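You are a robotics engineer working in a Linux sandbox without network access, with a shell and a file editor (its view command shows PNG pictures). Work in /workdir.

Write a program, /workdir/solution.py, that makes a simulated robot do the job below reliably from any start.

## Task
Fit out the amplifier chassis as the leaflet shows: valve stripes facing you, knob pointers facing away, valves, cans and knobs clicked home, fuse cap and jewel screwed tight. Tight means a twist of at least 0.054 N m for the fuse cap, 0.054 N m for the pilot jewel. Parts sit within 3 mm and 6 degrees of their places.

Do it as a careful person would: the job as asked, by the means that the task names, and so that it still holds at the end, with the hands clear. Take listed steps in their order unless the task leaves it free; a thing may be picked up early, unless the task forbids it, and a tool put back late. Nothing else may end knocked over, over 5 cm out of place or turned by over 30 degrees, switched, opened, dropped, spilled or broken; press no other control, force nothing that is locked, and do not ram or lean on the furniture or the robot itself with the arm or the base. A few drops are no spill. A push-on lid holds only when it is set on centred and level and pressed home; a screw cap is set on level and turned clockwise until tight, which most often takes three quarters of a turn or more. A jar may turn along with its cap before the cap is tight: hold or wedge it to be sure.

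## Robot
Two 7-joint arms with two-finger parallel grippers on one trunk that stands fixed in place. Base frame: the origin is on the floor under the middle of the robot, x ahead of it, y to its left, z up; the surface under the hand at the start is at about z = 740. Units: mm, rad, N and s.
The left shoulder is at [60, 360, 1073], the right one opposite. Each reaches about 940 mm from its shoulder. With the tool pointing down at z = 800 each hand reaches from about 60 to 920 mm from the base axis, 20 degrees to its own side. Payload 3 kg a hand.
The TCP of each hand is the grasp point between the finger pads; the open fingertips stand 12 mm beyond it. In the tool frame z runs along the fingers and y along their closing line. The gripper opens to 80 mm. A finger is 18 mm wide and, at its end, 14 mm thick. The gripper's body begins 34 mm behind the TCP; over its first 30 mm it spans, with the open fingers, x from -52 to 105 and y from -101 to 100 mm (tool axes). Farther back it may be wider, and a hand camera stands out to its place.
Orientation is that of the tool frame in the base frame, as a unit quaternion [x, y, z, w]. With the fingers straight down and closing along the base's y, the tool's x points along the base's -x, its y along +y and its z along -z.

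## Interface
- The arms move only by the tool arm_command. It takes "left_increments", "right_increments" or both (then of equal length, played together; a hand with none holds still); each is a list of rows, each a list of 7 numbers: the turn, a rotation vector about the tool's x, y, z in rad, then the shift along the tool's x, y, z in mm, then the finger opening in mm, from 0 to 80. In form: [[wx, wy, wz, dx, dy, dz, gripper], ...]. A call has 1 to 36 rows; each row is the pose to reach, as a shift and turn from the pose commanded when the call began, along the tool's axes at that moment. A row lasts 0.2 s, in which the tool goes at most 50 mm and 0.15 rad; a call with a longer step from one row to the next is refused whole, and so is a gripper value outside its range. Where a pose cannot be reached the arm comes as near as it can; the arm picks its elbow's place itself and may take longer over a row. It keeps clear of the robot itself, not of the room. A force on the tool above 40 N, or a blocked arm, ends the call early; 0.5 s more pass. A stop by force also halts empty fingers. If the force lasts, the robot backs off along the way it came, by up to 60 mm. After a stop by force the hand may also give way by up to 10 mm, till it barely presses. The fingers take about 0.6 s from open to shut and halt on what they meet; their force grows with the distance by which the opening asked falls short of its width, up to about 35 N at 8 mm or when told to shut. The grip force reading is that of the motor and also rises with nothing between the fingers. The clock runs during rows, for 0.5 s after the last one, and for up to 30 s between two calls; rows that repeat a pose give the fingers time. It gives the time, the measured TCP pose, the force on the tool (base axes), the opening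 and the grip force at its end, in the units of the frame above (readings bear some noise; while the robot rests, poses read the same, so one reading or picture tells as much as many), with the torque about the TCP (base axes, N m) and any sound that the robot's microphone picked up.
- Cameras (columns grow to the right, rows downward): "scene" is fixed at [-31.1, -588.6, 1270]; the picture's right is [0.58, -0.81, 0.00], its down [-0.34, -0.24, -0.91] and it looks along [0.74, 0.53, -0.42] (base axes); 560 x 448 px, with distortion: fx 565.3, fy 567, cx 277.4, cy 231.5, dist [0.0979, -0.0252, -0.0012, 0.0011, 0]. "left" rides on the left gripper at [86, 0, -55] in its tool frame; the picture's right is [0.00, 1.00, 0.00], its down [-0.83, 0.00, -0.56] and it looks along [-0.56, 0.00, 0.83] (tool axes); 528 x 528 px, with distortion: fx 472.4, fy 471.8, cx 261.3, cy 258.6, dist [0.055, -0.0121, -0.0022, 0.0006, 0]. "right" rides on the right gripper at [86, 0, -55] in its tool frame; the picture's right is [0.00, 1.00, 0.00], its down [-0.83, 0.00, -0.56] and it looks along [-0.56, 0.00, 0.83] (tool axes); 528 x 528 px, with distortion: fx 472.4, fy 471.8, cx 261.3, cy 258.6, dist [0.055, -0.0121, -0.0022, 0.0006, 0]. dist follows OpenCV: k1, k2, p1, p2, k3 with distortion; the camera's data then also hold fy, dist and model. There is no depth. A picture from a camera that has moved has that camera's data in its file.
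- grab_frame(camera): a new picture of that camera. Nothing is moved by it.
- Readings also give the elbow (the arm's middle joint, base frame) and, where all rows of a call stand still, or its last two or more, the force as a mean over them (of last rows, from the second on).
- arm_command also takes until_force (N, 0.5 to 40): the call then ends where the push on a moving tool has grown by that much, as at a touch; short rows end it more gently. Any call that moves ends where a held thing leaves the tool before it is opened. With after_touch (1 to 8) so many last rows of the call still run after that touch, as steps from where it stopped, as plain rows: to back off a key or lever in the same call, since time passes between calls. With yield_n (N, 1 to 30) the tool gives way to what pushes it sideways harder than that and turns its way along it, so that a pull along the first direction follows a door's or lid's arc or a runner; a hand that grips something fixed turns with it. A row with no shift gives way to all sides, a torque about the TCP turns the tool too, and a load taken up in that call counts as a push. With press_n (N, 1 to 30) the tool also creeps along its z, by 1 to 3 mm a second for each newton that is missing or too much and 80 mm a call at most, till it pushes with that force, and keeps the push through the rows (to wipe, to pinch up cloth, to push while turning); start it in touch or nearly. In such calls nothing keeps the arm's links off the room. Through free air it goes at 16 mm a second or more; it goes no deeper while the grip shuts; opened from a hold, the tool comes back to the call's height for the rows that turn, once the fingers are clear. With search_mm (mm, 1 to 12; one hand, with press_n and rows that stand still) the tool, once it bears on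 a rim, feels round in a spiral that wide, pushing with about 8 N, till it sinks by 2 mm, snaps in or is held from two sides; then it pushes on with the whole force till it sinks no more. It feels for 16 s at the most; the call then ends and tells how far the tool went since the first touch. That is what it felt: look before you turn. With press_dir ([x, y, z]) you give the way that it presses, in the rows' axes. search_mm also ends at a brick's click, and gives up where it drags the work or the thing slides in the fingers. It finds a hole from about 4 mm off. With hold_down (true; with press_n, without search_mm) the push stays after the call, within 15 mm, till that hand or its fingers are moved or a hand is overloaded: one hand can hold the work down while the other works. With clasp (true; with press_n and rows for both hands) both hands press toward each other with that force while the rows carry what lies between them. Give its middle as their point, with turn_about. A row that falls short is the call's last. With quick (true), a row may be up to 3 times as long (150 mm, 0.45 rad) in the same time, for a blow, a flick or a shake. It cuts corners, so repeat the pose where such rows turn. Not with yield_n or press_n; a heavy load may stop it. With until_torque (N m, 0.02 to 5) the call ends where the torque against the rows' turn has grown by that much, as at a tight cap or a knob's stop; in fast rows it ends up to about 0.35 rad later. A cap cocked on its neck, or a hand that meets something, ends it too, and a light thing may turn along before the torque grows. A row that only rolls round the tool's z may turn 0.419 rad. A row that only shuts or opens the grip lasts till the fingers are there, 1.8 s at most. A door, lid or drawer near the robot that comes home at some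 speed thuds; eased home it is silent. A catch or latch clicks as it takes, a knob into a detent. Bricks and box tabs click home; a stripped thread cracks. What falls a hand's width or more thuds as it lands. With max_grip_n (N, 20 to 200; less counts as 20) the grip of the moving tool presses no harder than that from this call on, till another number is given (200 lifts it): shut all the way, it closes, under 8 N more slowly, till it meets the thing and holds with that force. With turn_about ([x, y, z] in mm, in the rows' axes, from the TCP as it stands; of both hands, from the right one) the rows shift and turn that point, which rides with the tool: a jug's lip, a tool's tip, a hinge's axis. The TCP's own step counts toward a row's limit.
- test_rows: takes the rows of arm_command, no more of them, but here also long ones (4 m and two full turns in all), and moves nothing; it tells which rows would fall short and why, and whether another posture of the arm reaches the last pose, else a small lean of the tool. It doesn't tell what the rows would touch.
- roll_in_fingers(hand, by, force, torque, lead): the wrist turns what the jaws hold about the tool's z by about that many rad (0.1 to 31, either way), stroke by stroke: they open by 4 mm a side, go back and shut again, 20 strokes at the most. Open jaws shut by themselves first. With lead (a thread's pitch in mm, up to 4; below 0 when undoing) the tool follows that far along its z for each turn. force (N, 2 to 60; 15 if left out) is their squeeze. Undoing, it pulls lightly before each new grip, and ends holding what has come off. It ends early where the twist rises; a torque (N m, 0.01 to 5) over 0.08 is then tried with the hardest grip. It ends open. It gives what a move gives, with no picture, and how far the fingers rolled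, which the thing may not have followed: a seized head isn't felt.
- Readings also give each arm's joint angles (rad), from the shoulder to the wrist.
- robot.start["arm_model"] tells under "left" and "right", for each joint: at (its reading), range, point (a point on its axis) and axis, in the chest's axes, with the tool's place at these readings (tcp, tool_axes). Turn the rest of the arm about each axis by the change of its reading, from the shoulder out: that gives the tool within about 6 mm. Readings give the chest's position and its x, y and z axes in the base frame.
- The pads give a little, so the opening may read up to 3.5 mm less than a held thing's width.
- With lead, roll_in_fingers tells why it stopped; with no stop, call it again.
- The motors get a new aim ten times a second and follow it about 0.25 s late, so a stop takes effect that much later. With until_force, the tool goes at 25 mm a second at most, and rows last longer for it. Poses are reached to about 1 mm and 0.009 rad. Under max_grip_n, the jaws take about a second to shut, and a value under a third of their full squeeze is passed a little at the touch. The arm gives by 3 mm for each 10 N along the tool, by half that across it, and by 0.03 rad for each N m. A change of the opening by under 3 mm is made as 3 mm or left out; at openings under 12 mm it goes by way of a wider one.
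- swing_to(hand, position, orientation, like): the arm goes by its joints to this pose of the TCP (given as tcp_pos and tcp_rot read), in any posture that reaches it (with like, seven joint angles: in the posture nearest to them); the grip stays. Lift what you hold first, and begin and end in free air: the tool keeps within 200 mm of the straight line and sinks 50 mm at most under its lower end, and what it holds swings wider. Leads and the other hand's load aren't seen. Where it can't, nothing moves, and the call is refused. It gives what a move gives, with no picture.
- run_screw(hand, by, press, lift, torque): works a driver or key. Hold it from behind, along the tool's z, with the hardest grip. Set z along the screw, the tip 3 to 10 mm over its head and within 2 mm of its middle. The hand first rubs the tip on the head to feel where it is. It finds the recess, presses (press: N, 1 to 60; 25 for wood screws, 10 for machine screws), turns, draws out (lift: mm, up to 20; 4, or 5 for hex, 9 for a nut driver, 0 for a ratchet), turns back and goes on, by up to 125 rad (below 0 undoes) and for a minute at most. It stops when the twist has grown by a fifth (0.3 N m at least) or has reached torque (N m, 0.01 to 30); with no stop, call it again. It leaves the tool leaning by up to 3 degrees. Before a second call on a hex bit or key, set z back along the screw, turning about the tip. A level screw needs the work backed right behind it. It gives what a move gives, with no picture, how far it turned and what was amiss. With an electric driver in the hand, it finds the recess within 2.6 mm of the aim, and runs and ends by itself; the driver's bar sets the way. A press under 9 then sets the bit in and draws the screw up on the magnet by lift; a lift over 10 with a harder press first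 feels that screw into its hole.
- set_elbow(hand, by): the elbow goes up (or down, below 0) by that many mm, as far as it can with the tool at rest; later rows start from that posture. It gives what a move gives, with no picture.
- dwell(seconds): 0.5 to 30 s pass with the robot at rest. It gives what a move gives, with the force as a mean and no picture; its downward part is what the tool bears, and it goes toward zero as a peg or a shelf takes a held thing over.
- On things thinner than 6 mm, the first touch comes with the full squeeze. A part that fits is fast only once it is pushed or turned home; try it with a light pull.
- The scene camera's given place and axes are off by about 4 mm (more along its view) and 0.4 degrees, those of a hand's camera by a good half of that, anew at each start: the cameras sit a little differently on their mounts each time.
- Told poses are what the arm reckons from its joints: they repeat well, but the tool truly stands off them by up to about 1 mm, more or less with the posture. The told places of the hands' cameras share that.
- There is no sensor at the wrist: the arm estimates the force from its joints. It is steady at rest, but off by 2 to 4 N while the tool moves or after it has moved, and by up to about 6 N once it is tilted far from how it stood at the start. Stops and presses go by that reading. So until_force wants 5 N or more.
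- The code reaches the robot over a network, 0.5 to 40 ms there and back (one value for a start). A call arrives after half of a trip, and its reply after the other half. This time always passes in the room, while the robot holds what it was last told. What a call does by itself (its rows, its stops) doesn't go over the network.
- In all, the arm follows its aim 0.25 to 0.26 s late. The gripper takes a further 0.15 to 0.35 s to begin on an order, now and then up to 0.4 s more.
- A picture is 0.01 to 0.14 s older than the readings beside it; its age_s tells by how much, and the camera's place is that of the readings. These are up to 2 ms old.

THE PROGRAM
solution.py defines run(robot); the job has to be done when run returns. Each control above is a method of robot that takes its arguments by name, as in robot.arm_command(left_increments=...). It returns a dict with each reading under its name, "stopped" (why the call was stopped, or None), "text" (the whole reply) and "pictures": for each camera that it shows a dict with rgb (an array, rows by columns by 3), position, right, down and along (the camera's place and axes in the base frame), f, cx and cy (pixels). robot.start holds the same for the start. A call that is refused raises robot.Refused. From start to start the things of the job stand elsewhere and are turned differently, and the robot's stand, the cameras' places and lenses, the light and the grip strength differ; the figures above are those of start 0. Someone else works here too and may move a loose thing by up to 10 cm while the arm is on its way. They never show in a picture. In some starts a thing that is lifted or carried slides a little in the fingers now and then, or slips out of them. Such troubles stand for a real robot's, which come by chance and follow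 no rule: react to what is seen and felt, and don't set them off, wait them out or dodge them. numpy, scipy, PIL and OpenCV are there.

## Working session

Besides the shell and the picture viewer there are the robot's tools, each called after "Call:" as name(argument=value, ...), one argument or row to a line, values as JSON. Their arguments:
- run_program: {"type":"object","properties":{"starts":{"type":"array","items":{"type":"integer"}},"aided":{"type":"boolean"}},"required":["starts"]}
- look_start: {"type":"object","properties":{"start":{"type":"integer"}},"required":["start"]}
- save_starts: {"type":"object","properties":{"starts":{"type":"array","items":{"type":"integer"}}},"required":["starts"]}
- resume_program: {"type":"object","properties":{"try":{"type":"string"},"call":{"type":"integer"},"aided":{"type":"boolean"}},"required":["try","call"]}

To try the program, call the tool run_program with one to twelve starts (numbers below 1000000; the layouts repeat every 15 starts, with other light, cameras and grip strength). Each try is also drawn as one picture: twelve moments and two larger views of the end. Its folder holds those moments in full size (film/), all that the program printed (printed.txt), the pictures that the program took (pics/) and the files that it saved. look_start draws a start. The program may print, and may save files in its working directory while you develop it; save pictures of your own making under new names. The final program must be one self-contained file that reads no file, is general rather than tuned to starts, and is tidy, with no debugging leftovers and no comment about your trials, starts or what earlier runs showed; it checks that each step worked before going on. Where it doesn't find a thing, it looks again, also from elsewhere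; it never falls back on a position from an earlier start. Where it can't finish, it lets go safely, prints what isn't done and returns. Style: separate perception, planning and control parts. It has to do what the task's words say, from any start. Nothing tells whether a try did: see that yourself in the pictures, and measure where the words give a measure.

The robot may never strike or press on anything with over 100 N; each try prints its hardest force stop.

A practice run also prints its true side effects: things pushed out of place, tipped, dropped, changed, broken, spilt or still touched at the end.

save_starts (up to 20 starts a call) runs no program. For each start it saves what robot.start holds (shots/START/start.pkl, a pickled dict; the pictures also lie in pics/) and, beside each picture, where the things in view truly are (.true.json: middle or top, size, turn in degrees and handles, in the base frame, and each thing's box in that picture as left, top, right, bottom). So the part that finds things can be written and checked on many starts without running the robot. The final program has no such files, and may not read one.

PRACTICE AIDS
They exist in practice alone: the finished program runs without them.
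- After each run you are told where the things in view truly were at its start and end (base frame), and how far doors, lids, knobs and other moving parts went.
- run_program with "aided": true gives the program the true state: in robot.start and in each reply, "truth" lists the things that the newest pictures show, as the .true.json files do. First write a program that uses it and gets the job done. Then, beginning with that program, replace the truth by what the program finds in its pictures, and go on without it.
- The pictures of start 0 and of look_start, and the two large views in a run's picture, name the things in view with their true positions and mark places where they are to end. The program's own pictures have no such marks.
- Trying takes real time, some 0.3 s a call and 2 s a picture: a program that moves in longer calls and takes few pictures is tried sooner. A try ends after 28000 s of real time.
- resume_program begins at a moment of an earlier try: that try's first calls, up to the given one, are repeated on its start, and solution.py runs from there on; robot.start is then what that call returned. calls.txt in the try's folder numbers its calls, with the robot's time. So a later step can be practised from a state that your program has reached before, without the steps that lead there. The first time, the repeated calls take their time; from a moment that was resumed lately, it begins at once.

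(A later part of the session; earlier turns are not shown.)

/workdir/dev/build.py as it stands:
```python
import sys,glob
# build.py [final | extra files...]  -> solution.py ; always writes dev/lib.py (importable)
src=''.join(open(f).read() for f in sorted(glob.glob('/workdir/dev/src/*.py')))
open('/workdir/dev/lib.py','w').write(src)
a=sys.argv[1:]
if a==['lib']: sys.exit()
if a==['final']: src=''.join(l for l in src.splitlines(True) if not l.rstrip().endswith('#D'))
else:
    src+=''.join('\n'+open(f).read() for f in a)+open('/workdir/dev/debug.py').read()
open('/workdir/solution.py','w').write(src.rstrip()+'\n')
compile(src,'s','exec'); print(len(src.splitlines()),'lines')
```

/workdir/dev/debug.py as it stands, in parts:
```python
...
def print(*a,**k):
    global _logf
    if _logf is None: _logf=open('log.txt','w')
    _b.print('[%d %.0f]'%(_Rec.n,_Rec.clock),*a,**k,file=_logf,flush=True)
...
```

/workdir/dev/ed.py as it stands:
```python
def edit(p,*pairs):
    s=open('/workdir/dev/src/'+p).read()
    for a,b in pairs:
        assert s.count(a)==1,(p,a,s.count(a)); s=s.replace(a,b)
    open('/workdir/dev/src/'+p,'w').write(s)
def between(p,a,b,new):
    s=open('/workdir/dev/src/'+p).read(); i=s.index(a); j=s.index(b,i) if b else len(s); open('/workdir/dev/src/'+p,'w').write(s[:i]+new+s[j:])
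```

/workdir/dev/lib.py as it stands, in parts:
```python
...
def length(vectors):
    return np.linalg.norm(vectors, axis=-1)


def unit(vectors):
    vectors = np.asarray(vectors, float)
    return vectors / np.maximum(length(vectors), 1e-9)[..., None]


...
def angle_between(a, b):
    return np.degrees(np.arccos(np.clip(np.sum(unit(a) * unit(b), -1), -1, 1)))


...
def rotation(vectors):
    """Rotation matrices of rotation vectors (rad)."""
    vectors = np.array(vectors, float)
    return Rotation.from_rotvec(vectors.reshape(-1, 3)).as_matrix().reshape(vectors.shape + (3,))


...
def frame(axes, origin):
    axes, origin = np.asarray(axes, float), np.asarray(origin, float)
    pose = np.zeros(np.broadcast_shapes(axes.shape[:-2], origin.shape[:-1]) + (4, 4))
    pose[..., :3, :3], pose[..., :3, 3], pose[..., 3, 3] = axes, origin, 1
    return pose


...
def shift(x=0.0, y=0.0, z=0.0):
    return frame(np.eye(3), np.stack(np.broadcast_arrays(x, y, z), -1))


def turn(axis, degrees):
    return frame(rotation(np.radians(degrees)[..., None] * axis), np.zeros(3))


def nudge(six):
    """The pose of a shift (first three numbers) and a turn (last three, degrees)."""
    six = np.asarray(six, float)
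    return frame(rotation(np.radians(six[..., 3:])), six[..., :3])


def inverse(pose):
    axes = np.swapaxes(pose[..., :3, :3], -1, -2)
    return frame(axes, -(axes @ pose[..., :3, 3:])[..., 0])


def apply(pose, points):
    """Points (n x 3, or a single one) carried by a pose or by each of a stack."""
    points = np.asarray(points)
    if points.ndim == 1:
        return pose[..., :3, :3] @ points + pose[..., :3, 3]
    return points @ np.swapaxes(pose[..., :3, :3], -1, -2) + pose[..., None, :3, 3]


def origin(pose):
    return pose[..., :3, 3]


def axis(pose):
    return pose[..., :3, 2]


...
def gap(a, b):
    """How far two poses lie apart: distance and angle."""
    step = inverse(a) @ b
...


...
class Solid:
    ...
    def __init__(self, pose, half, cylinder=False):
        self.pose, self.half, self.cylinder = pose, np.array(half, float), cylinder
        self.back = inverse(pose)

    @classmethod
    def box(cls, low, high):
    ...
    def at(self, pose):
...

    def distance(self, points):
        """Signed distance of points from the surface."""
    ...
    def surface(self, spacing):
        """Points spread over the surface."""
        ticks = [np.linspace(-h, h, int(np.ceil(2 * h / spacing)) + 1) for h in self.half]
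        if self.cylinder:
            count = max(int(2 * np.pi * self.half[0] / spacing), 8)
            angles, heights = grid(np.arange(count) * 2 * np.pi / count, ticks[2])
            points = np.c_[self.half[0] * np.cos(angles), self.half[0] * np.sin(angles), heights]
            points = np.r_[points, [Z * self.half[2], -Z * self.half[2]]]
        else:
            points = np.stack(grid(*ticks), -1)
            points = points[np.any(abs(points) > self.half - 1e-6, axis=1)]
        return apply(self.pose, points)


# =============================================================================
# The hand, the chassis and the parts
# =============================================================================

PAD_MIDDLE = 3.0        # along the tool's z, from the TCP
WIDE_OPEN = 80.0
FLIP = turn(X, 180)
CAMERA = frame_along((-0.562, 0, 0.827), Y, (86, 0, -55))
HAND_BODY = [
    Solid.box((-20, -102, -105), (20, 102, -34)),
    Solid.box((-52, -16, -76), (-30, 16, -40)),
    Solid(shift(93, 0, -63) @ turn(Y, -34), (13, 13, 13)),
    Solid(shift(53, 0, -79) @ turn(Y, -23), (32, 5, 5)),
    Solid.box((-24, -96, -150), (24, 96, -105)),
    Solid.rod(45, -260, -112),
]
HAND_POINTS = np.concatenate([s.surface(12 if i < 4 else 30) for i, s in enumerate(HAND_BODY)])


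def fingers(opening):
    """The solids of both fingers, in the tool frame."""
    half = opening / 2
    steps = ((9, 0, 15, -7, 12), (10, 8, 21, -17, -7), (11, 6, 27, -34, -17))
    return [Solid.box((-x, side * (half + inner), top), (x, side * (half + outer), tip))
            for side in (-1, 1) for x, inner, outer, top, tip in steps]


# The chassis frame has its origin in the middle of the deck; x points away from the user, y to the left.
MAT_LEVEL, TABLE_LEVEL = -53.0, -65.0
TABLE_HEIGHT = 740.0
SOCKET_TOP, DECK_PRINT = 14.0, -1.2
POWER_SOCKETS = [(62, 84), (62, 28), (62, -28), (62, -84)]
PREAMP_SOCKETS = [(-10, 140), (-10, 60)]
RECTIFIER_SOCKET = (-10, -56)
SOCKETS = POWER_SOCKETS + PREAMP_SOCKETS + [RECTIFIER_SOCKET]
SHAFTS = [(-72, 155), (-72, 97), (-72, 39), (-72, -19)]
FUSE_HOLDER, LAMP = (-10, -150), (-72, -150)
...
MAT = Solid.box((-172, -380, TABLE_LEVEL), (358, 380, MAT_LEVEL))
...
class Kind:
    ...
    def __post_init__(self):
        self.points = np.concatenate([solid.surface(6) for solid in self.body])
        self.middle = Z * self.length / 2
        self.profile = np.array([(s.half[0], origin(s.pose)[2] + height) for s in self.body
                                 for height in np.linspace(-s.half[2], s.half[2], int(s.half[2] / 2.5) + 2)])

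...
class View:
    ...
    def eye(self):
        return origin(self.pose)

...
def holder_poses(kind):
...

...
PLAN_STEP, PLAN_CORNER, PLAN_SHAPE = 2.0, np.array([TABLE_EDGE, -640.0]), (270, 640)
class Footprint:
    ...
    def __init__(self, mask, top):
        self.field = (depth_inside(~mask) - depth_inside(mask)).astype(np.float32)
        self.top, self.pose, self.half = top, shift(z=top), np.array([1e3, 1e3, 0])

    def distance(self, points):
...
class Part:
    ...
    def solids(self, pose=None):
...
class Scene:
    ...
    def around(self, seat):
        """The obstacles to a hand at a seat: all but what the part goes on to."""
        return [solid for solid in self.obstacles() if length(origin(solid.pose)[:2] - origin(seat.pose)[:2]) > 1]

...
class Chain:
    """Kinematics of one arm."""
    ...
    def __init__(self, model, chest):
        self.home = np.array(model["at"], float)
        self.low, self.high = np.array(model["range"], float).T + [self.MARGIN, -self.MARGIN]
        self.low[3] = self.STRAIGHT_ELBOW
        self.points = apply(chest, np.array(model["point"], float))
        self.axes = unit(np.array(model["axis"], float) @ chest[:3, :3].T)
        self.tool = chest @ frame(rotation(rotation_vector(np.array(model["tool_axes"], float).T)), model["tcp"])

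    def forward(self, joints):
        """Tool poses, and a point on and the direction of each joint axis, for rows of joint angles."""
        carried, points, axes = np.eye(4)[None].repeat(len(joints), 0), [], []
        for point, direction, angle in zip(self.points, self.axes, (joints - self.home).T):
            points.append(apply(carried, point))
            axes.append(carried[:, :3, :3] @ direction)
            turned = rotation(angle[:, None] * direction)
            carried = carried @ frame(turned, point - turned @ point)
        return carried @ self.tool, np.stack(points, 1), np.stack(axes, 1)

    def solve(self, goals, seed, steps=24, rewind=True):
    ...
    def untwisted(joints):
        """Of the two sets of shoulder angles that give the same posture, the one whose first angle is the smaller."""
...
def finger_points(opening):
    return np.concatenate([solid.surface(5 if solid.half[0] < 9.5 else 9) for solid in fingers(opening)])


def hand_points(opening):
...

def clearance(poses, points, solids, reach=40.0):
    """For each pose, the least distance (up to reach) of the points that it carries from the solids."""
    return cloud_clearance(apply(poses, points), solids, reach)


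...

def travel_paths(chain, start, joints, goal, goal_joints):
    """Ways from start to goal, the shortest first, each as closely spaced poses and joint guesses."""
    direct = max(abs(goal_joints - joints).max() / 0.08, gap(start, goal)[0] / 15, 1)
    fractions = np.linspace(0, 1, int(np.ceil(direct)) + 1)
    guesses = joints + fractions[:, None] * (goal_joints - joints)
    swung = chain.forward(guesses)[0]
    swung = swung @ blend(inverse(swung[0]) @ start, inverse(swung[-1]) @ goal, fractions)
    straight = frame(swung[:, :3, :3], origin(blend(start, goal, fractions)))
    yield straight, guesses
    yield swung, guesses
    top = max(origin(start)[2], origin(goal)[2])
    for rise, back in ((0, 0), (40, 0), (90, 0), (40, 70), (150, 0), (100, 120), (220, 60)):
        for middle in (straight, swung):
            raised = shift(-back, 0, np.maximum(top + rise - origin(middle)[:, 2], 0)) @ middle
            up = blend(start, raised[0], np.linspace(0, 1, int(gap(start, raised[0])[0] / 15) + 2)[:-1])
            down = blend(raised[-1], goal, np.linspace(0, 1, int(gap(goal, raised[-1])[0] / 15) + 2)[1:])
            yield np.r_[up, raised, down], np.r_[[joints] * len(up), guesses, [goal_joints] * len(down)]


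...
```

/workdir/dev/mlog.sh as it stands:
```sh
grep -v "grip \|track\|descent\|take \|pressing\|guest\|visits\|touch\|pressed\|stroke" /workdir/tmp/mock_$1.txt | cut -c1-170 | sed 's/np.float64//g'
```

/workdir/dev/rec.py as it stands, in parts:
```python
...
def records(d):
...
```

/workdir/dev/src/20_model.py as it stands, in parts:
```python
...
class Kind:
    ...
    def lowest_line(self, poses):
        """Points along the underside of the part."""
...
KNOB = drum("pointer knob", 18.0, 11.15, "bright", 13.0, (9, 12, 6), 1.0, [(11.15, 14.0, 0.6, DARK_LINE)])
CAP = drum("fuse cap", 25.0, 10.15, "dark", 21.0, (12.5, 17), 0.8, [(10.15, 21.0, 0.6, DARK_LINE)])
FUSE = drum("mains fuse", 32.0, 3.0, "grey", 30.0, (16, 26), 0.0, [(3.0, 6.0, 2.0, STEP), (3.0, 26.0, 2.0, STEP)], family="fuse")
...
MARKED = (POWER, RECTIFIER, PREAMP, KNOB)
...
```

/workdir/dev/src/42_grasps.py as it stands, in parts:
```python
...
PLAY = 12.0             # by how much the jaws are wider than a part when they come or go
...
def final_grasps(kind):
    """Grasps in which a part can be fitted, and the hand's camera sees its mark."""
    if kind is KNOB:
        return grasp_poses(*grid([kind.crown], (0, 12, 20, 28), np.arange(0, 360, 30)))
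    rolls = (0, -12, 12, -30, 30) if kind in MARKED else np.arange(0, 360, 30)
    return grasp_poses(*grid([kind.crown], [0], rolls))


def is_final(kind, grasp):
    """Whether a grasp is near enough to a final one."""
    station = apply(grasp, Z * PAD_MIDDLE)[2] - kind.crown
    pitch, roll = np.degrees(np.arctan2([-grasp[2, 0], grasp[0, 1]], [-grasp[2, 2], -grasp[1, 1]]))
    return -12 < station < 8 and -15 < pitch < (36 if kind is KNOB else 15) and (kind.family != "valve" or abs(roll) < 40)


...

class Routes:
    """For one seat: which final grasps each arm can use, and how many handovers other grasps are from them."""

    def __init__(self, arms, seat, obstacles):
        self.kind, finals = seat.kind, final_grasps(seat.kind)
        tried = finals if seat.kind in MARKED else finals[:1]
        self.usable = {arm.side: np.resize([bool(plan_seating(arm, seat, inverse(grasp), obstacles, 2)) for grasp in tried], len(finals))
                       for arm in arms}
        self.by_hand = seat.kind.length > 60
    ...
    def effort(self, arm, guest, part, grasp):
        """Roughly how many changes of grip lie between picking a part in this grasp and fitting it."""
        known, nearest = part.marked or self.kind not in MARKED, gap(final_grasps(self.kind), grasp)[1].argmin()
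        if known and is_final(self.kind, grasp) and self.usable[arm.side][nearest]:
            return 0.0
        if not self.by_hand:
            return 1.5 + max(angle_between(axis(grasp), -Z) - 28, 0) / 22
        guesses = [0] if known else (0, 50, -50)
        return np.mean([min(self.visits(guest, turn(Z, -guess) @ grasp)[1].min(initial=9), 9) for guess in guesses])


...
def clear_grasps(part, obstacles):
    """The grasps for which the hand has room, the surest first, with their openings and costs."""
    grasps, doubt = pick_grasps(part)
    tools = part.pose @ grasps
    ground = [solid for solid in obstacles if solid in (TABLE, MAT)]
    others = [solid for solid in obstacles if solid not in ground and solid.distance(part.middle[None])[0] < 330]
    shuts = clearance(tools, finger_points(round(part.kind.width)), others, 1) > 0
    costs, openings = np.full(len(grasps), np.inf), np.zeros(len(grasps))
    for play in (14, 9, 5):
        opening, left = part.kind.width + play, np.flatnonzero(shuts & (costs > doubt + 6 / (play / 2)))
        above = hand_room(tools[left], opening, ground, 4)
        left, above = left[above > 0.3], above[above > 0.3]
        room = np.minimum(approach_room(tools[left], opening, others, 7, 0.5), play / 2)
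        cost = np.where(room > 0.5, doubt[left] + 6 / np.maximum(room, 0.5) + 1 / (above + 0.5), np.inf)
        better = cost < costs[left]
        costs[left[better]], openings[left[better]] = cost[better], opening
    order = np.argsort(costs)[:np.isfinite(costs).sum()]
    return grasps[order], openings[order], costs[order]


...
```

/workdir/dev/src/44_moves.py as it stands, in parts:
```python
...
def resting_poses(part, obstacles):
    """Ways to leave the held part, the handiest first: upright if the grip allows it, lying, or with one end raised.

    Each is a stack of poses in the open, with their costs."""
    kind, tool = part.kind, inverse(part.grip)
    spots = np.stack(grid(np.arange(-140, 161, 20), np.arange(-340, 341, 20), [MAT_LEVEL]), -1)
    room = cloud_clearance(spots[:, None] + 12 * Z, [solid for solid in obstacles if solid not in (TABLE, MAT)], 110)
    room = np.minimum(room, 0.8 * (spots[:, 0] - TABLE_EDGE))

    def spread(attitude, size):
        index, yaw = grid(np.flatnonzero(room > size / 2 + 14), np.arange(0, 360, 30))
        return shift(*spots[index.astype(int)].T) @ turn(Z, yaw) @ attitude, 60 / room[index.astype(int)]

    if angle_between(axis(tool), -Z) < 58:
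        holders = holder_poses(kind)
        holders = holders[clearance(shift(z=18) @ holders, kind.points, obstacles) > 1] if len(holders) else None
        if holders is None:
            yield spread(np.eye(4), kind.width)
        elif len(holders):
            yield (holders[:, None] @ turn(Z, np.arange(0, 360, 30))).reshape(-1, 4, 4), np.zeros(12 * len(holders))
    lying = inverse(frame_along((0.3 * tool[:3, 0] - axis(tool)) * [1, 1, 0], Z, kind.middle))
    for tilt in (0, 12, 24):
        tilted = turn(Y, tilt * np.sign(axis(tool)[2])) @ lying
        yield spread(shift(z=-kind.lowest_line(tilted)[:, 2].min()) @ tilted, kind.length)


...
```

```bash
cd /workdir/dev; python3 - <<'EOF'
from ed import *
edit('42_grasps.py',("(0, -12, 12, -30, 30)","(0, -12, 12, -25, 25, -38, 38)"),("abs(roll) < 40","abs(roll) < 50"))
EOF
python3 build.py lib; export OMP_NUM_THREADS=1; (python3 -m cProfile -o ../tmp/prof0 mock.py 0 0 > ../tmp/m0.txt 2>&1 &  python3 mock.py 1 0 > ../tmp/m1.txt 2>&1 & ) ; sleep 240; bash mlog.sh 0_0; bash mlog.sh 1_0
```

```text
[48 73] ===== power valve at (62, 84)
[53 117] PICK ('right', 's59 p90 r171', (46.8), 'cost 3.2 effort 1.1')
[88 176] SEATED power valve at (62, 84) agree 0.50 off [-0.1  0.3  0.1] tilt 0.0 yaw 0.3
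[88 176] ===== power valve at (62, 28)
[92 212] PICK ('left', 's31 p90 r-179', (46.8), 'cost 2.6 effort 1.1')
[123 267] SEATED power valve at (62, 28) agree 0.50 off [-0.2 -0.  -0.4] tilt 0.0 yaw -0.8
[123 267] ===== power valve at (62, -28)
[128 297] PICK ('left', 's18 p90 r-83', (46.8), 'cost 3.2 effort 1.1')
[159 349] SEATED power valve at (62, -28) agree 0.50 off [ 0.  -0.1  0.1] tilt 0.0 yaw 0.4
[159 349] ===== power valve at (62, -84)
[164 373] PICK ('left', 's87 p0 r-45', (46.8), 'cost 1.6 effort 0.0')
[182 410] SEATED power valve at (62, -84) agree 0.50 off [0.2 0.1 0.3] tilt 0.0 yaw -0.4
[182 410] ===== rectifier valve at (-10, -56)
[186 422] PICK ('left', 's18 p90 r-49', (41.8), 'cost 4.5 effort 1.1')
[217 468] SEATED rectifier valve at (-10, -56) agree 0.50 off [-0.4  0.3 -0. ] tilt 0.0 yaw -0.2
[217 468] ===== preamp valve at (-10, 140)
[221 490] PICK ('left', 's31 p90 r180', (45.64), 'cost 2.6 effort 1.1')
[282 597] SEATED preamp valve at (-10, 140) agree 0.50 off [-0.4 -0.1  0.1] tilt 0.0 yaw -0.0
[282 597] ===== preamp valve at (-10, 60)
[287 613] PICK None
[48 71] ===== power valve at (62, 84)
[53 109] PICK ('right', 's38 p-105 r1', (46.8), 'cost 2.6 effort 1.1')
[113 202] SEATED power valve at (62, 84) agree 0.50 off [-0.1  0.3  0. ] tilt 0.0 yaw 0.5
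[113 202] ===== power valve at (62, 28)
[117 230] PICK ('left', 's87 p0 r45', (46.8), 'cost 1.3 effort 0.0')
[135 262] SEATED power valve at (62, 28) agree 0.50 off [-0.1 -0.   0.2] tilt 0.0 yaw 0.1
[135 262] ===== power valve at (62, -28)
[139 283] PICK ('left', 's32 p75 r170', (46.8), 'cost 4.7 effort 1.1')
[174 336] SEATED power valve at (62, -28) agree 0.50 off [-0.4  0.5 -0.1] tilt 0.0 yaw -0.5
[174 336] ===== power valve at (62, -84)
[178 355] PICK ('right', 's18 p-90 r-19', (46.8), 'cost 5.2 effort 1.1')
[214 422] SEATED power valve at (62, -84) agree 0.50 off [ 0.3 -0.  -0.4] tilt 0.0 yaw 0.7
[214 422] ===== rectifier valve at (-10, -56)
[218 432] PICK ('left', 's73 p-90 r10', (46.8), 'cost 5.4 effort 2.1')
[262 506] SEATED rectifier valve at (-10, -56) agree 0.50 off [ 0.3 -0.5 -0.1] tilt 0.0 yaw 1.0
[262 506] ===== preamp valve at (-10, 140)
[266 540] PICK ('left', 's24 p90 r-50', (45.64), 'cost 2.6 effort 1.1')
[297 587] SEATED preamp valve at (-10, 140) agree 0.50 off [ 0.1  0.1 -0.3] tilt 0.0 yaw 0.7
[297 587] ===== preamp valve at (-10, 60)
[302 610] PICK ('left', 's63 p0 r15', (45.64), 'cost 1.3 effort 0.0')
[320 639] SEATED preamp valve at (-10, 60) agree 0.50 off [ 0.2 -0.4 -0.1] tilt 0.0 yaw 0.5
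[320 639] ===== screening can at (-10, 140)
[325 659] PICK ('left', 's14 p-90 r-77', (55.1), 'cost 2.7 effort 1.1')
[357 720] SEATED screening can at (-10, 140) agree 0.50 off [ 0.5  0.4 -0.4] tilt 0.0 yaw 0.0
[357 720] ===== screening can at (-10, 60)
[361 731] PICK ('right', 's34 p-90 r-69', (55.1), 'cost 3.0 effort 1.2')
[392 794] SEATED screening can at (-10, 60) agree 0.50 off [-0.  -0.2 -0.2] tilt 0.0 yaw 0.0
[392 794] ===== mains fuse at (-10, -150)
[397 805] PICK ('right', 's30 p0 r150', (20.0), 'cost 1.4 effort 0.0')
[413 829] SEATED mains fuse at (-10, -150) agree 0.50 off [-0.2  0.   0.3] tilt 0.0 yaw 0.0
[413 829] ===== pilot jewel at (-72, -150)
[417 839] PICK ('right', 's12 p0 r-150', (33.7), 'cost 1.3 effort 0.0')
[487 963] SEATED pilot jewel at (-72, -150) agree 0.50 off [0.  0.1 0. ] tilt 0.0 yaw 0.0
[487 963] ===== fuse cap at (-10, -150)
[491 972] PICK ('right', 's21 p12 r-150', (34.3), 'cost 3.1 effort 1.5')
[609 1152] SEATED fuse cap at (-10, -150) agree 0.50 off [ 0.4  0.1 -0.1] tilt 0.0 yaw 0.0
[609 1152] ===== pointer knob at (-72, 155)
[613 1163] PICK ('right', 's13 p20 r180', (36.3), 'cost 2.0 effort 0.0')
[631 1194] SEATED pointer knob at (-72, 155) agree 0.50 off [-0.1 -0.1  0.2] tilt 0.0 yaw -0.2
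[631 1194] ===== pointer knob at (-72, 97)
[635 1206] PICK ('right', 's13 p12 r180', (36.3), 'cost 1.6 effort 0.0')
[653 1234] SEATED pointer knob at (-72, 97) agree 0.50 off [-0.4 -0.1 -0.2] tilt 0.0 yaw 0.1
[653 1234] ===== pointer knob at (-72, 39)
[658 1249] PICK ('left', 's13 p62 r-128', (36.3), 'cost 6.4 effort 3.0')
```

```bash
cd /workdir/dev; sleep 200; cat ../tmp/m0.txt ../tmp/m1.txt; bash mlog.sh 0_0 | tail -n +19; bash mlog.sh 1_0 | tail -n 12
```

```text
1 0 seated 14/16 sim 1885 cpu 382 calls 999 pics 233 {'GAVE UP': 1}
[282 597] ===== preamp valve at (-10, 60)
[287 613] PICK None
[287 613] DRAG ('left', array([187.2, 244.5, -10.4]), array([191.3, 278.7, -10.4]))
[299 671] PICK None
[299 671] DRAG ('left', array([194. , 273.2, -10.3]), array([220.5, 291.1, -10.3]))
[311 728] PICK ('left', 's18 p90 r-171', (36.64), 'cost 7.5 effort 1.1')
[342 777] SEATED preamp valve at (-10, 60) agree 0.50 off [ 0.2 -0.3 -0.1] tilt 0.0 yaw -0.4
[342 777] ===== screening can at (-10, 140)
[346 800] PICK ('right', 's34 p105 r107', (55.1), 'cost 2.6 effort 1.1')
[377 853] SEATED screening can at (-10, 140) agree 0.50 off [-0.3  0.1 -0.2] tilt 0.0 yaw 0.0
[377 853] ===== screening can at (-10, 60)
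[382 872] PICK ('right', 's34 p90 r132', (55.1), 'cost 2.5 effort 1.1')
[413 926] SEATED screening can at (-10, 60) agree 0.50 off [ 0.3 -0.3 -0.4] tilt 0.0 yaw 0.0
[413 926] ===== mains fuse at (-10, -150)
[418 938] PICK ('right', 's30 p0 r30', (20.0), 'cost 1.5 effort 0.0')
[434 962] SEATED mains fuse at (-10, -150) agree 0.50 off [ 0.2 -0.4 -0. ] tilt 0.0 yaw 0.0
[434 962] ===== pilot jewel at (-72, -150)
[438 970] PICK ('right', 's17 p-12 r180', (33.7), 'cost 2.5 effort 0.0')
[508 1102] SEATED pilot jewel at (-72, -150) agree 0.50 off [-0.2 -0.3 -0.2] tilt 0.0 yaw 0.0
[508 1102] ===== fuse cap at (-10, -150)
[512 1113] PICK ('right', 's21 p-28 r30', (34.3), 'cost 3.6 effort 1.5')
[531 1150] PICK ('right', 's21 p0 r-150', (34.3), 'cost 3.0 effort 1.5')
[649 1336] SEATED fuse cap at (-10, -150) agree 0.50 off [ 0.3 -0.   0.2] tilt 0.0 yaw 0.0
[649 1336] ===== pointer knob at (-72, 155)
[653 1348] PICK ('right', 's13 p0 r-150', (36.3), 'cost 3.1 effort 1.5')
[672 1385] PICK ('right', 's13 p20 r180', (36.3), 'cost 2.2 effort 0.0')
[690 1415] SEATED pointer knob at (-72, 155) agree 0.50 off [0.  0.2 0.6] tilt 0.0 yaw 0.3
[690 1415] ===== pointer knob at (-72, 97)
[694 1427] PICK ('right', 's13 p0 r0', (36.3), 'cost 1.2 effort 0.0')
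[712 1453] SEATED pointer knob at (-72, 97) agree 0.50 off [-0.2  0.3  0.1] tilt 0.0 yaw 0.8
[712 1453] ===== pointer knob at (-72, 39)
[811 1526] PICK ('right', 's7 p62 r-128', (36.3), 'cost 6.3 effort 3.0')
[830 1565] PICK ('right', 's13 p62 r-127', (36.3), 'cost 6.3 effort 3.0')
[849 1600] PICK ('right', 's13 p-62 r53', (36.3), 'cost 6.7 effort 3.0')
[869 1640] PICK ('right', 's10 p44 r-127', (36.3), 'cost 6.6 effort 2.2')
[888 1679] PICK ('right', 's13 p75 r-126', (36.3), 'cost 6.5 effort 3.6')
[907 1713] PICK ('right', 's13 p62 r-126', (36.3), 'cost 6.3 effort 3.0')
[926 1747] PICK ('right', 's13 p62 r-126', (36.3), 'cost 6.3 effort 3.0')
[945 1783] PICK ('right', 's7 p62 r-127', (36.3), 'cost 6.3 effort 3.0')
[964 1819] PICK ('right', 's7 p62 r-126', (36.3), 'cost 6.3 effort 3.0')
[983 1857] PICK ('right', 's13 p62 r-127', (36.3), 'cost 6.3 effort 3.0')
[998 1882]    !! GAVE UP pointer knob at (-72, 39)
[999 1885] Not done: pointer knob at (-72, 39), pointer knob at (-72, -19)
```

```bash
cd /workdir/dev; sed -n '/===== pointer knob at (-72, 39)/,$p' ../tmp/mock_1_0.txt | cut -c1-170 | head -50;  sed -n '/===== fuse cap/,/===== pointer/p' ../tmp/mock_1_0.txt | cut -c1-170 | grep -v stroke | head -30; grep -c stroke ../tmp/mock_1_0.txt; grep stroke ../tmp/mock_1_0.txt | sed -n '1p;20p'; cat ../tmp/m0.txt
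```

```text
[653 1234] ===== pointer knob at (-72, 39)
[658 1249] PICK ('left', 's13 p62 r-128', np.float64(36.3), 'cost 6.4 effort 3.0')
[661 1253] track agree 0.50 colour 0.30 moved [ 0.  -0.8  0. ]
[663 1255] descent short 0.0
[664 1257] take left pointer knob opening 21.3
[666 1259] grip left agree 0.50 moved [ 0.5 -0.4  0.5] 1.3 deg s14 p63 r-128
[668 1266] grip left agree 0.50 moved [-0.6  0.6 -0.2] 0.6 deg s13 p63 r-128
[677 1278] PICK ('left', 's13 p62 r-129', np.float64(36.3), 'cost 6.4 effort 3.0')
[680 1281] track agree 0.50 colour 0.30 moved [ 0.4 -0.  -0.5]
[682 1284] descent short 0.0
[683 1285] take left pointer knob opening 21.3
[685 1287] grip left agree 0.50 moved [ 0.1  0.1 -0.2] 1.1 deg s13 p61 r-129
[687 1300] grip left agree 0.50 moved [-0.2  0.2  0.1] 0.5 deg s13 p61 r-129
[697 1323] PICK ('right', 's13 p62 r-128', np.float64(36.3), 'cost 6.4 effort 3.0')
[700 1326] track agree 0.50 colour 0.30 moved [-0.1 -0.2 -0. ]
[702 1329] descent short 0.0
[703 1330] take right pointer knob opening 21.3
[705 1332] grip right agree 0.50 moved [ 0.3 -0.   0.3] 1.0 deg s14 p63 r-128
[707 1341] grip right agree 0.50 moved [ 0.2 -0.2  0. ] 0.4 deg s14 p63 r-128
[716 1357] PICK ('right', 's13 p62 r-128', np.float64(36.3), 'cost 6.3 effort 3.0')
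[719 1360] track agree 0.50 colour 0.30 moved [-0.3  0.   0.5]
[721 1363] descent short 0.0
[722 1364] take right pointer knob opening 21.3
[724 1366] grip right agree 0.50 moved [0.3 0.  0.6] 0.8 deg s14 p61 r-128
[726 1374] grip right agree 0.50 moved [-0.  -0.1 -0.7] 0.9 deg s13 p62 r-128
[735 1390] PICK ('right', 's13 p62 r-129', np.float64(36.3), 'cost 6.3 effort 3.0')
[738 1393] track agree 0.50 colour 0.30 moved [ 0.  -0.9 -0.2]
[740 1396] descent short 0.0
[741 1398] take right pointer knob opening 21.3
[743 1399] grip right agree 0.50 moved [-0.   0.  -0.2] 0.9 deg s13 p63 r-129
[745 1407] grip right agree 0.50 moved [ 0.  -0.1  0.5] 0.5 deg s13 p63 r-129
[754 1423] PICK ('right', 's13 p62 r-128', np.float64(36.3), 'cost 6.3 effort 3.0')
[757 1426] track agree 0.50 colour 0.30 moved [-0.5  0.1 -0.6]
[759 1429] descent short 0.0
[760 1430] take right pointer knob opening 21.3
[762 1432] grip right agree 0.50 moved [-0.1  0.2 -0.4] 0.8 deg s13 p61 r-128
[764 1442] grip right agree 0.50 moved [-0.3  0.3 -0.1] 0.2 deg s13 p61 r-128
[773 1460] PICK ('right', 's13 p44 r-127', np.float64(36.3), 'cost 6.5 effort 2.2')
[776 1464] track agree 0.50 colour 0.30 moved [ 0.1 -0.   0.2]
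[778 1467] descent short 0.0
[779 1468] take right pointer knob opening 21.3
[781 1470] grip right agree 0.50 moved [ 0.  -0.2  0.4] 0.8 deg s13 p45 r-127
[783 1478] grip right agree 0.50 moved [-0.2  0.4 -0.5] 0.4 deg s13 p45 r-127
[792 1494] PICK ('right', 's7 p62 r-128', np.float64(36.3), 'cost 6.3 effort 3.0')
[795 1497] track agree 0.50 colour 0.30 moved [-0.1  0.1 -0.2]
[797 1499] descent short 0.0
[798 1501] take right pointer knob opening 21.3
[800 1503] grip right agree 0.50 moved [ 0.  -0.  -0.1] 1.3 deg s7 p63 r-128
[802 1510] grip right agree 0.50 moved [ 0.2  0.  -0.6] 0.9 deg s7 p63 r-128
[811 1526] PICK ('right', 's7 p62 r-128', np.float64(36.3), 'cost 6.3 effort 3.0')
[487 963] ===== fuse cap at (-10, -150)
[491 972] PICK ('right', 's21 p12 r-150', np.float64(34.3), 'cost 3.1 effort 1.5')
[494 978] track agree 0.50 colour 0.30 moved [ 0.  -0.1  0.1]
[496 981] descent short 0.0
[497 982] take right fuse cap opening 19.3
[499 984] grip right agree 0.50 moved [-0.1  0.5  0.2] 0.8 deg s21 p13 r-150
[501 986] grip right agree 0.50 moved [ 0.4 -0.5 -0.1] 0.0 deg s21 p13 r-150
[504 991] touch at 2.9 nudge (0, 0) [0. 0. 0.]
[609 1152] SEATED fuse cap at (-10, -150) agree 0.50 off [ 0.4  0.1 -0.1] tilt 0.0 yaw 0.0
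[609 1152] ===== pointer knob at (-72, 155)
40
[432 860] stroke 60 twist 0.000 18.7 [0. 0. 0.] ['heard: snap']
[526 1024] stroke 180 twist 0.000 19.3 [0. 0. 0.] ['heard: snap']
```

```bash
cd /workdir/dev; sleep 60; cat ../tmp/m0.txt; python3 - <<'EOF'
import pstats
pstats.Stats('/workdir/tmp/prof0').sort_stats('cumtime').print_stats(38)
EOF
```

```text
Traceback (most recent call last):
  File "<stdin>", line 2, in <module>
FileNotFoundError: [Errno 2] No such file or directory: '/workdir/tmp/prof0'
```

```bash
cd /workdir/dev; python3 - <<'EOF'
from ed import *
edit('20_model.py',('"dark", 21.0, (12.5, 17)','"dark", 23.0, (12.5, 17)'))
edit('42_grasps.py',('''        known, nearest = part.marked or self.kind not in MARKED, gap(final_grasps(self.kind), grasp)[1].argmin()
        if known and is_final(self.kind, grasp) and self.usable[arm.side][nearest]:
            return 0.0
        if not self.by_hand:
            return 1.5 + max(angle_between(axis(grasp), -Z) - 28, 0) / 22
''','''        known, askew = part.marked or self.kind not in MARKED, gap(final_grasps(self.kind), grasp)[1]
        if known and is_final(self.kind, grasp) and self.usable[arm.side][askew.argmin()]:
            return askew.min() / 20
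        if not self.by_hand:
            return 1.5 + min((tilt for tilt, _ in upright_attitudes(self.kind, grasp)), default=60) / 20
'''),('''class Routes:''','''def upright_attitudes(kind, grasp):
    """Tilts and poses in which a hand can leave a part on the ground so that it comes to stand."""
    righting = unit(np.cross(axis(grasp), -Z))
    for tilt in (0, 10, 20) if kind.family == "small" else (0,):
        tilted = turn(righting, tilt)
        tilted = shift(z=-kind.lowest_line(tilted)[:, 2].min()) @ tilted
        if angle_between(axis(tilted @ grasp), -Z) < 58 and apply(tilted @ grasp, hand_points(kind.width + PLAY))[:, 2].min() > 1:
            yield tilt, tilted


class Routes:'''))
edit('44_moves.py',('''    if angle_between(axis(tool), -Z) < 58:
        holders = holder_poses(kind)
        holders = holders[clearance(shift(z=18) @ holders, kind.points, obstacles) > 1] if len(holders) else None
        if holders is None:
            yield spread(np.eye(4), kind.width)
        elif len(holders):
            yield (holders[:, None] @ turn(Z, np.arange(0, 360, 30))).reshape(-1, 4, 4), np.zeros(12 * len(holders))
''','''    for _, attitude in upright_attitudes(kind, tool):
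        holders = holder_poses(kind)
        if len(holders):
            holders = holders[clearance(shift(z=18) @ holders, kind.points, obstacles) > 1]
            yield (holders[:, None] @ turn(Z, np.arange(0, 360, 30))).reshape(-1, 4, 4), np.zeros(12 * len(holders))
        else:
            yield spread(attitude, kind.width)
'''))
EOF
sleep 100; cat ../tmp/m0.txt; tail -3 ../tmp/mock_0_0.txt;  python3 - <<'EOF'
import pstats
pstats.Stats('/workdir/tmp/prof0').sort_stats('cumtime').print_stats(38)
EOF
```

```text
0 0 seated 14/16 sim 2073 cpu 585 calls 1056 pics 245 {'GAVE UP': 1}
[1050 2060] grip left agree 0.50 moved [-0.1  0.  -0.1] 0.6 deg s12 p77 r-156
[1055 2067]    !! GAVE UP pointer knob at (-72, 39)
[1056 2073] Not done: pointer knob at (-72, 39), pointer knob at (-72, -19)
Sat Dec 26 09:51:47 2026    /workdir/tmp/prof0

         103544199 function calls (103525037 primitive calls) in 677.312 seconds

   Ordered by: cumulative time
   List reduced from 2794 to 38 due to restriction <38>

   ncalls  tottime  percall  cumtime  percall filename:lineno(function)
    534/1    0.008    0.000  677.426  677.426 {built-in method builtins.exec}
        1    0.000    0.000  677.426  677.426 mock.py:1(<module>)
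        1    0.002    0.002  676.707  676.707 /workdir/dev/lib.py:2370(run)
       15    0.002    0.000  664.638   44.309 /workdir/dev/lib.py:2341(fit)
       82    0.005    0.000  655.644    7.996 /workdir/dev/lib.py:2326(step)
    72113    1.108    0.000  486.924    0.007 /workdir/dev/lib.py:1292(clearance)
    73282   41.859    0.001  449.306    0.006 /workdir/dev/lib.py:1297(cloud_clearance)
       36    0.008    0.000  441.916   12.275 /workdir/dev/lib.py:2297(fetch)
      260    0.106    0.000  376.200    1.447 /workdir/dev/lib.py:1622(plan_pick)
      323    0.303    0.001  364.706    1.129 /workdir/dev/lib.py:1602(clear_grasps)
    32846    0.802    0.000  275.439    0.008 /workdir/dev/lib.py:1458(hand_room)
      106    0.010    0.000  247.962    2.339 /workdir/dev/lib.py:2294(plan_pick)
   261641  119.363    0.000  180.535    0.001 /workdir/dev/lib.py:145(distance)
     4767    0.620    0.000  175.879    0.037 /workdir/dev/lib.py:1466(approach_room)
       20    0.006    0.000  169.095    8.455 /workdir/dev/lib.py:2094(set_down)
      106    0.000    0.000  166.436    1.570 /workdir/dev/lib.py:2305(<genexpr>)
  4927706  162.119    0.000  162.119    0.000 {method 'reduce' of 'numpy.ufunc' objects}
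       20    0.009    0.000  160.169    8.008 /workdir/dev/lib.py:1726(plan_set_down)
     7239   15.426    0.002  143.342    0.020 /workdir/dev/lib.py:1235(solve)
       20    0.008    0.000  128.476    6.424 /workdir/dev/lib.py:1740(best_to_pick)
        2    0.005    0.002  117.341   58.671 /workdir/dev/lib.py:1666(plan_drag)
      323    0.222    0.001  111.624    0.346 /workdir/dev/lib.py:1567(pick_grasps)
      811    0.039    0.000   87.709    0.108 /workdir/dev/lib.py:1806(command)
      811    0.363    0.000   87.243    0.108 mock.py:91(arm_command)
      574    0.009    0.000   82.034    0.143 /workdir/dev/lib.py:1825(follow)
    25249   44.257    0.002   81.322    0.003 /workdir/dev/lib.py:1068(distance)
    21142    0.211    0.000   78.203    0.004 /workdir/dev/lib.py:1556(effort)
      207    0.013    0.000   78.088    0.377 /workdir/dev/lib.py:1888(travel)
     3774    0.348    0.000   74.392    0.020 /workdir/dev/lib.py:1514(share_part)
     3603    0.205    0.000   71.759    0.020 /workdir/dev/lib.py:1549(visits)
      911    0.060    0.000   67.551    0.074 /workdir/dev/lib.py:1385(postures)
   357230    0.491    0.000   66.251    0.000 {method 'min' of 'numpy.ndarray' objects}
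   200663    0.321    0.000   62.775    0.000 {method 'max' of 'numpy.ndarray' objects}
       95    0.020    0.000   61.947    0.652 /workdir/dev/lib.py:1925(look)
       36    0.003    0.000   55.393    1.539 /workdir/dev/lib.py:1984(inspect)
   137350   19.210    0.000   54.026    0.000 /workdir/dev/lib.py:1225(forward)
```

```bash
cd /workdir/dev; grep -n "HAND_POINTS\|finger_points\|\.points\b\|hand_points\|moving_points\|cloud_clearance" src/*.py | grep -v "self.points" | cut -c1-170
```

```text
src/20_model.py:18:HAND_POINTS = np.concatenate([s.surface(12 if i < 4 else 30) for i, s in enumerate(HAND_BODY)])
src/32_fit.py:100:    return [match for match in matches if len(match.points) > 5]
src/32_fit.py:132:        tolerance = np.concatenate([np.full(len(m.points), max(span / 3.5, 0.5 / m.scale)) for m in matches])
src/40_planning.py:79:def finger_points(opening):
src/40_planning.py:83:def hand_points(opening):
src/40_planning.py:84:    return np.r_[HAND_POINTS, finger_points(round(opening))]
src/40_planning.py:89:    return cloud_clearance(apply(poses, points), solids, reach)
src/40_planning.py:92:def cloud_clearance(clouds, solids, reach=40.0):
src/40_planning.py:145:    clear = clearance(tools, moving_points(arm), obstacles, 25) > 20
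src/40_planning.py:173:def moving_points(arm):
src/40_planning.py:176:        return hand_points(arm.jaws)
src/40_planning.py:177:    return np.r_[hand_points(arm.part.kind.width), apply(arm.part.grip, arm.part.kind.points)]
src/40_planning.py:186:    reached &= cloud_clearance(arm.chain.links(joints), obstacles, LINK_RADIUS + 20) > LINK_RADIUS + 5
src/40_planning.py:193:    points, narrow = moving_points(arm), None
src/40_planning.py:201:        links = cloud_clearance(arm.chain.links(joints), obstacles, LINK_RADIUS + 1)
src/40_planning.py:238:        if (clearance(holds[i:i + 1], moving_points(holder), obstacles)[0] > 15
src/40_planning.py:239:                and clearance(visits[i:i + 1], hand_points(opening), obstacles)[0] > 15
src/40_planning.py:240:                and cloud_clearance(links, link_solids(holder.chain, hold_joints[i]), 200)[0] > LINK_RADIUS + 15):
src/42_grasps.py:13:    room = clearance(tools, finger_points(round(opening)), obstacles, enough)
src/42_grasps.py:15:    room[left] = np.minimum(room[left], clearance(tools[left], HAND_POINTS, obstacles, enough + 1) - 1)
src/42_grasps.py:29:    return grasps[clearance(grasps, HAND_POINTS, kind.body) > 4]
src/42_grasps.py:92:        if angle_between(axis(tilted @ grasp), -Z) < 58 and apply(tilted @ grasp, hand_points(kind.width + PLAY))[:, 2].min() > 1:
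src/42_grasps.py:151:    keep[keep] = clearance(grasps[keep], HAND_POINTS, kind.body) > 4
src/42_grasps.py:171:    shuts = clearance(tools, finger_points(round(part.kind.width)), others, 1) > 0
src/44_moves.py:19:        room = clearance(shift(*(steps + 2.5 * Z).T) @ part.pose, part.kind.points, obstacles, 5)
src/44_moves.py:66:    room = cloud_clearance(spots[:, None] + 12 * Z, [solid for solid in obstacles if solid not in (TABLE, MAT)], 110)
src/44_moves.py:76:            holders = holders[clearance(shift(z=18) @ holders, kind.points, obstacles) > 1]
src/44_moves.py:91:        clear = clearance(tools, hand_points(part.kind.width + PLAY), [MAT], 2) > 0.3
src/60_skills.py:109:                        if clearance(hold[None], moving_points(holder), arm_solids(guest), 60)[0] < 50 or gap(holder.pose, guest.pose)[0] < 200:
src/70_task.py:36:        arm = pick.arm if pick else min(self.bench.arms, key=lambda arm: length(arm.chain.points[0] - part.middle))
```

```bash
cd /workdir/dev; python3 - <<'EOF'
from ed import *
edit('10_geometry.py',('''        self.back = inverse(pose)
''','''        self.back = inverse(pose)
        self.bounds = origin(pose) + np.outer([-1, 1], abs(pose[:3, :3]) @ self.half)
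'''),('''        return apply(self.pose, points)
''','''        return apply(self.pose, points)


def bunched(points, size=24):
    """Points sorted into bunches of neighbours (bunches x size x 3)."""
    if len(points) <= size:
        return np.resize(points, (1, size, 3))
    points = points[np.argsort(points[:, np.ptp(points, axis=0).argmax()])]
    half = size * ((len(points) + size - 1) // size // 2)
    return np.r_[bunched(points[:half]), bunched(points[half:])]


def nearby(solids, middles, halves):
    """Each solid that may reach into some of a stack of boxes, and the indices of those boxes."""
    bounds = np.reshape([solid.bounds for solid in solids], (-1, 2, 3, 1))
    near = np.all((bounds[:, 0] < (middles + halves).T) & (bounds[:, 1] > (middles - halves).T), 1)
    return [(solids[i], np.flatnonzero(near[i])) for i in np.flatnonzero(near.any(1))]


def cloud_clearance(clouds, solids, reach):
    """For each of some small clouds of points, its least distance (up to reach) from the solids."""
    least, low, high = np.full(len(clouds), float(reach)), clouds.min(1), clouds.max(1)
    for solid, near in nearby(solids, (low + high) / 2, (high - low) / 2 + reach):
        least[near] = np.minimum(least[near], solid.distance(clouds[near]).min(1))
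    return least


def clearance(poses, bunches, solids, reach=40.0):
    """For each pose, the least distance (up to reach) of the bunched points that it carries from the solids."""
    middles, points = bunches.mean(1), bunches.reshape(-1, 3).T.copy()
    radii, low, high = length(bunches - middles[:, None]).max(1), points.min(1), points.max(1)
    least = np.full(len(poses), float(reach))
    for solid, near in nearby(solids, apply(poses, (low + high) / 2), abs(poses[:, :3, :3]) @ (high - low) / 2 + reach):
        rough = solid.distance(apply(poses[near], middles))
        pose, bunch = np.nonzero(rough - radii < np.minimum(least[near], (rough + radii).min(1))[:, None])
        if len(pose):
            np.minimum.at(least, near[pose], solid.distance(apply(poses[near[pose]], bunches[bunch])).min(1))
    return least
'''))
edit('20_model.py',("np.concatenate([s.surface(12 if i < 4 else 30) for i, s in enumerate(HAND_BODY)])","np.concatenate([bunched(s.surface(12 if i < 4 else 30)) for i, s in enumerate(HAND_BODY)])"),
("self.points = np.concatenate([solid.surface(6) for solid in self.body])","self.points = bunched(np.concatenate([solid.surface(6) for solid in self.body]))"))
edit('36_marks.py',("        self.top, self.pose, self.half = top, shift(z=top), np.array([1e3, 1e3, 0])\n","""        outline = PLAN_CORNER + PLAN_STEP * np.argwhere(mask)
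        self.top, self.bounds = top, np.array([[*outline.min(0) - 3, TABLE_LEVEL], [*outline.max(0) + 3, top]])
"""))
edit('38_scene.py',("length(origin(solid.pose)[:2] - origin(seat.pose)[:2]) > 1]","length(solid.bounds.mean(0)[:2] - origin(seat.pose)[:2]) > 1]"))
between('40_planning.py','def clearance(','def travel_paths','')
edit('40_planning.py',("return np.concatenate([solid.surface(5 if solid.half[0] < 9.5 else 9) for solid in fingers(opening)])","return bunched(np.concatenate([solid.surface(5 if solid.half[0] < 9.5 else 9) for solid in fingers(opening)]))"),
('''        self.tool = chest''','''        self.twists = np.zeros((7, 4, 4))
        self.twists[:, :3, :3], self.twists[:, :3, 3] = np.cross(np.eye(3), self.axes[:, None]), np.cross(self.points, self.axes)
        self.tool = chest'''),
('''        carried, points, axes = np.eye(4)[None].repeat(len(joints), 0), [], []
        for point, direction, angle in zip(self.points, self.axes, (joints - self.home).T):
            points.append(apply(carried, point))
            axes.append(carried[:, :3, :3] @ direction)
            turned = rotation(angle[:, None] * direction)
            carried = carried @ frame(turned, point - turned @ point)
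        return carried @ self.tool, np.stack(points, 1), np.stack(axes, 1)
''','''        angles = (joints - self.home)[..., None, None]
        carried = np.eye(4) + np.sin(angles) * self.twists + (1 - np.cos(angles)) * (self.twists @ self.twists)
        for i in range(1, 7):
            carried[:, i] = carried[:, i - 1] @ carried[:, i]
        points, axes = (np.einsum("njik,jk->nji", carried[..., :3, :3], vectors) for vectors in (self.points, self.axes))
        return carried[:, 6] @ self.tool, points + origin(carried), axes
'''))
edit('42_grasps.py',("hand_points(kind.width + PLAY))[:, 2].min()","hand_points(kind.width + PLAY))[..., 2].min()"))
EOF
cp lib.py /workdir/tmp/oldlib.py; python3 build.py lib; python3 - <<'EOF'
import sys; sys.path.insert(0,'/workdir/tmp')
import oldlib, lib, numpy as np, time
from rec import *
s=records('/workdir/runs/011_start0')[0][2]
c=[L.Chain(s['arm_model']['left'],np.eye(4)) for L in (oldlib,lib)]
j=np.random.randn(50,7)
for a,b in zip(c[0].forward(j),c[1].forward(j)): print(abs(a-b).max())
P=lib.nudge(np.random.randn(500,6)*[100,200,60,60,60,60])@lib.shift(z=60)
for L in (oldlib,lib):
    t=time.time(); r=L.clearance(P,L.hand_points(40),L.FIXTURES,12); print(time.time()-t,r.sum())
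    t=time.time(); r=[L.clearance(P[i:i+3],L.hand_points(40),L.FIXTURES,12) for i in range(100)]; print(time.time()-t)
print(lib.HAND_POINTS.shape,lib.finger_points(40).shape)
# untwisted
j=np.array([[2.0,0.4,-1.7,2,0.1,1,0.3]]); print(lib.gap(c[1].forward(j)[0][0],c[1].forward(lib.Chain.untwisted(j[0])[None])[0][0]),lib.Chain.untwisted(j[0]))
EOF
bash rundet.sh > ../tmp/det.txt 2>&1; grep -n clut t_det.py t_clut*.py | head
```

```text
6.821210263296962e-13
5.684341886080801e-13
6.661338147750939e-16
0.42623043060302734 -11037
0.268312931060791
0.060686349868774414 -11312.170120906261
0.19906878471374512
(30, 24, 3) (14, 24, 3)
(np.float64(0.12319320742825576), np.float64(0.007637446027911607)) [-1.14 -0.4   1.44  2.    0.1   1.    0.3 ]
t_clut.py:9:    K=Clutter(); t=time.time(); K.update(cols,D); pickle.dump(K,open(f'../tmp/clut{st}.pkl','wb')); print(st,'%.1fs'%(time.time()-t),[(int(f.top),int((f.field<0).sum())) for f in K.footprints])
```

```bash
cd /workdir/dev; python3 - <<'EOF'
from ed import *
edit('42_grasps.py',("left, above = left[above > 0.3], above[above > 0.3]","left, above = left[above > 0.6], above[above > 0.6]"),
("others, 7, 0.5), play / 2)","others, 7, 0.8), play / 2)"),("np.where(room > 0.5, doubt[left] + 6 / np.maximum(room, 0.5)","np.where(room > 0.8, doubt[left] + 6 / np.maximum(room, 0.8)"))
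edit('44_moves.py',("[MAT], 2) > 0.3","[MAT], 2) > 0.9"))
EOF
python3 build.py lib; export OMP_NUM_THREADS=1; cat t_clut.py | head -12; python3 t_clut.py 0 1 2 3 4 5 6 7 8 9 10 11 2>&1 | cut -c1-150
cat > runmock.sh <<'EOF'
# runmock.sh SEED SLIP layouts...
export OMP_NUM_THREADS=1; s=$1; p=$2; shift; shift; echo "$@" | tr ' ' '\n' | xargs -P2 -I{} python3 mock.py {} $s $p 2>&1 | cut -c1-300
EOF
(bash runmock.sh 0 0 0 1 2 3 4 5 6 7 8 9 10 11 > ../tmp/m.txt &) ; sleep 420; cat ../tmp/m.txt
```

```text
from ds import *
import sys,time
ims=[]
for st in range(12):
    C,V,T=dataset(st); V=[v for v in V if not v.close]; cols=colours_of(V)
    D=[Part(KN[n],p) for n,p,*_ in pickle.load(open(f'../tmp/det{st}.pkl','rb'))]
    for p in D:
        for c in cols: c.explain(p.solids())
    K=Clutter(); t=time.time(); K.update(cols,D); pickle.dump(K,open(f'../tmp/clut{st}.pkl','wb')); print(st,'%.1fs'%(time.time()-t),[(int(f.top),int((f.field<0).sum())) for f in K.footprints])
    if st not in (0,1,4,6,9,11): continue
    box=(-230,270,-620,620); im=mosaic(V,C,-55,1.6,box); xs=np.arange(box[1],box[0],-1.6); ys=np.arange(box[3],box[2],-1.6); P=np.stack(grid(xs,ys,[-64]),-1).reshape(len(xs),len(ys),3)
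    for f,col in zip(K.footprints,[(255,255,255),(255,0,255),(0,255,255),(255,0,0)]*2): im[abs(f.distance(P))<0.9]=col
0 0.4s [(-56, 5056), (-50, 4304), (-46, 3460), (-10, 1286), (-44, 289), (-38, 243)]
1 0.4s [(-56, 5109), (-50, 4208), (-46, 3455), (-10, 2202)]
2 0.4s [(-56, 5111), (-50, 4253), (-46, 3415), (-10, 1228), (-44, 345), (-38, 292)]
3 0.4s [(-56, 5304), (-50, 4431), (-46, 3624), (-10, 2355), (-44, 188), (-38, 164)]
4 0.4s [(-56, 5390), (-50, 4474), (-46, 2815), (-10, 1378), (-44, 285), (-38, 241)]
5 0.3s [(-56, 5125), (-50, 4329), (-46, 3508), (-10, 2119), (-44, 177), (-38, 158)]
6 0.3s [(-56, 5347), (-50, 4398), (-46, 3601), (-10, 1226), (-44, 298), (-38, 254)]
7 0.5s [(-56, 5244), (-50, 4559), (-46, 3696), (-10, 1262), (-44, 317), (-38, 259)]
8 0.4s [(-56, 5312), (-50, 4376), (-46, 3494), (-10, 466), (-44, 301), (-38, 257)]
9 0.4s [(-56, 4789), (-50, 3979), (-46, 3092), (-10, 769)]
10 0.4s [(-56, 4775), (-50, 3652), (-46, 2646), (-10, 1428)]
11 0.4s [(-56, 5274), (-50, 4471), (-46, 3471), (-10, 1285), (-44, 325), (-38, 283)]
```

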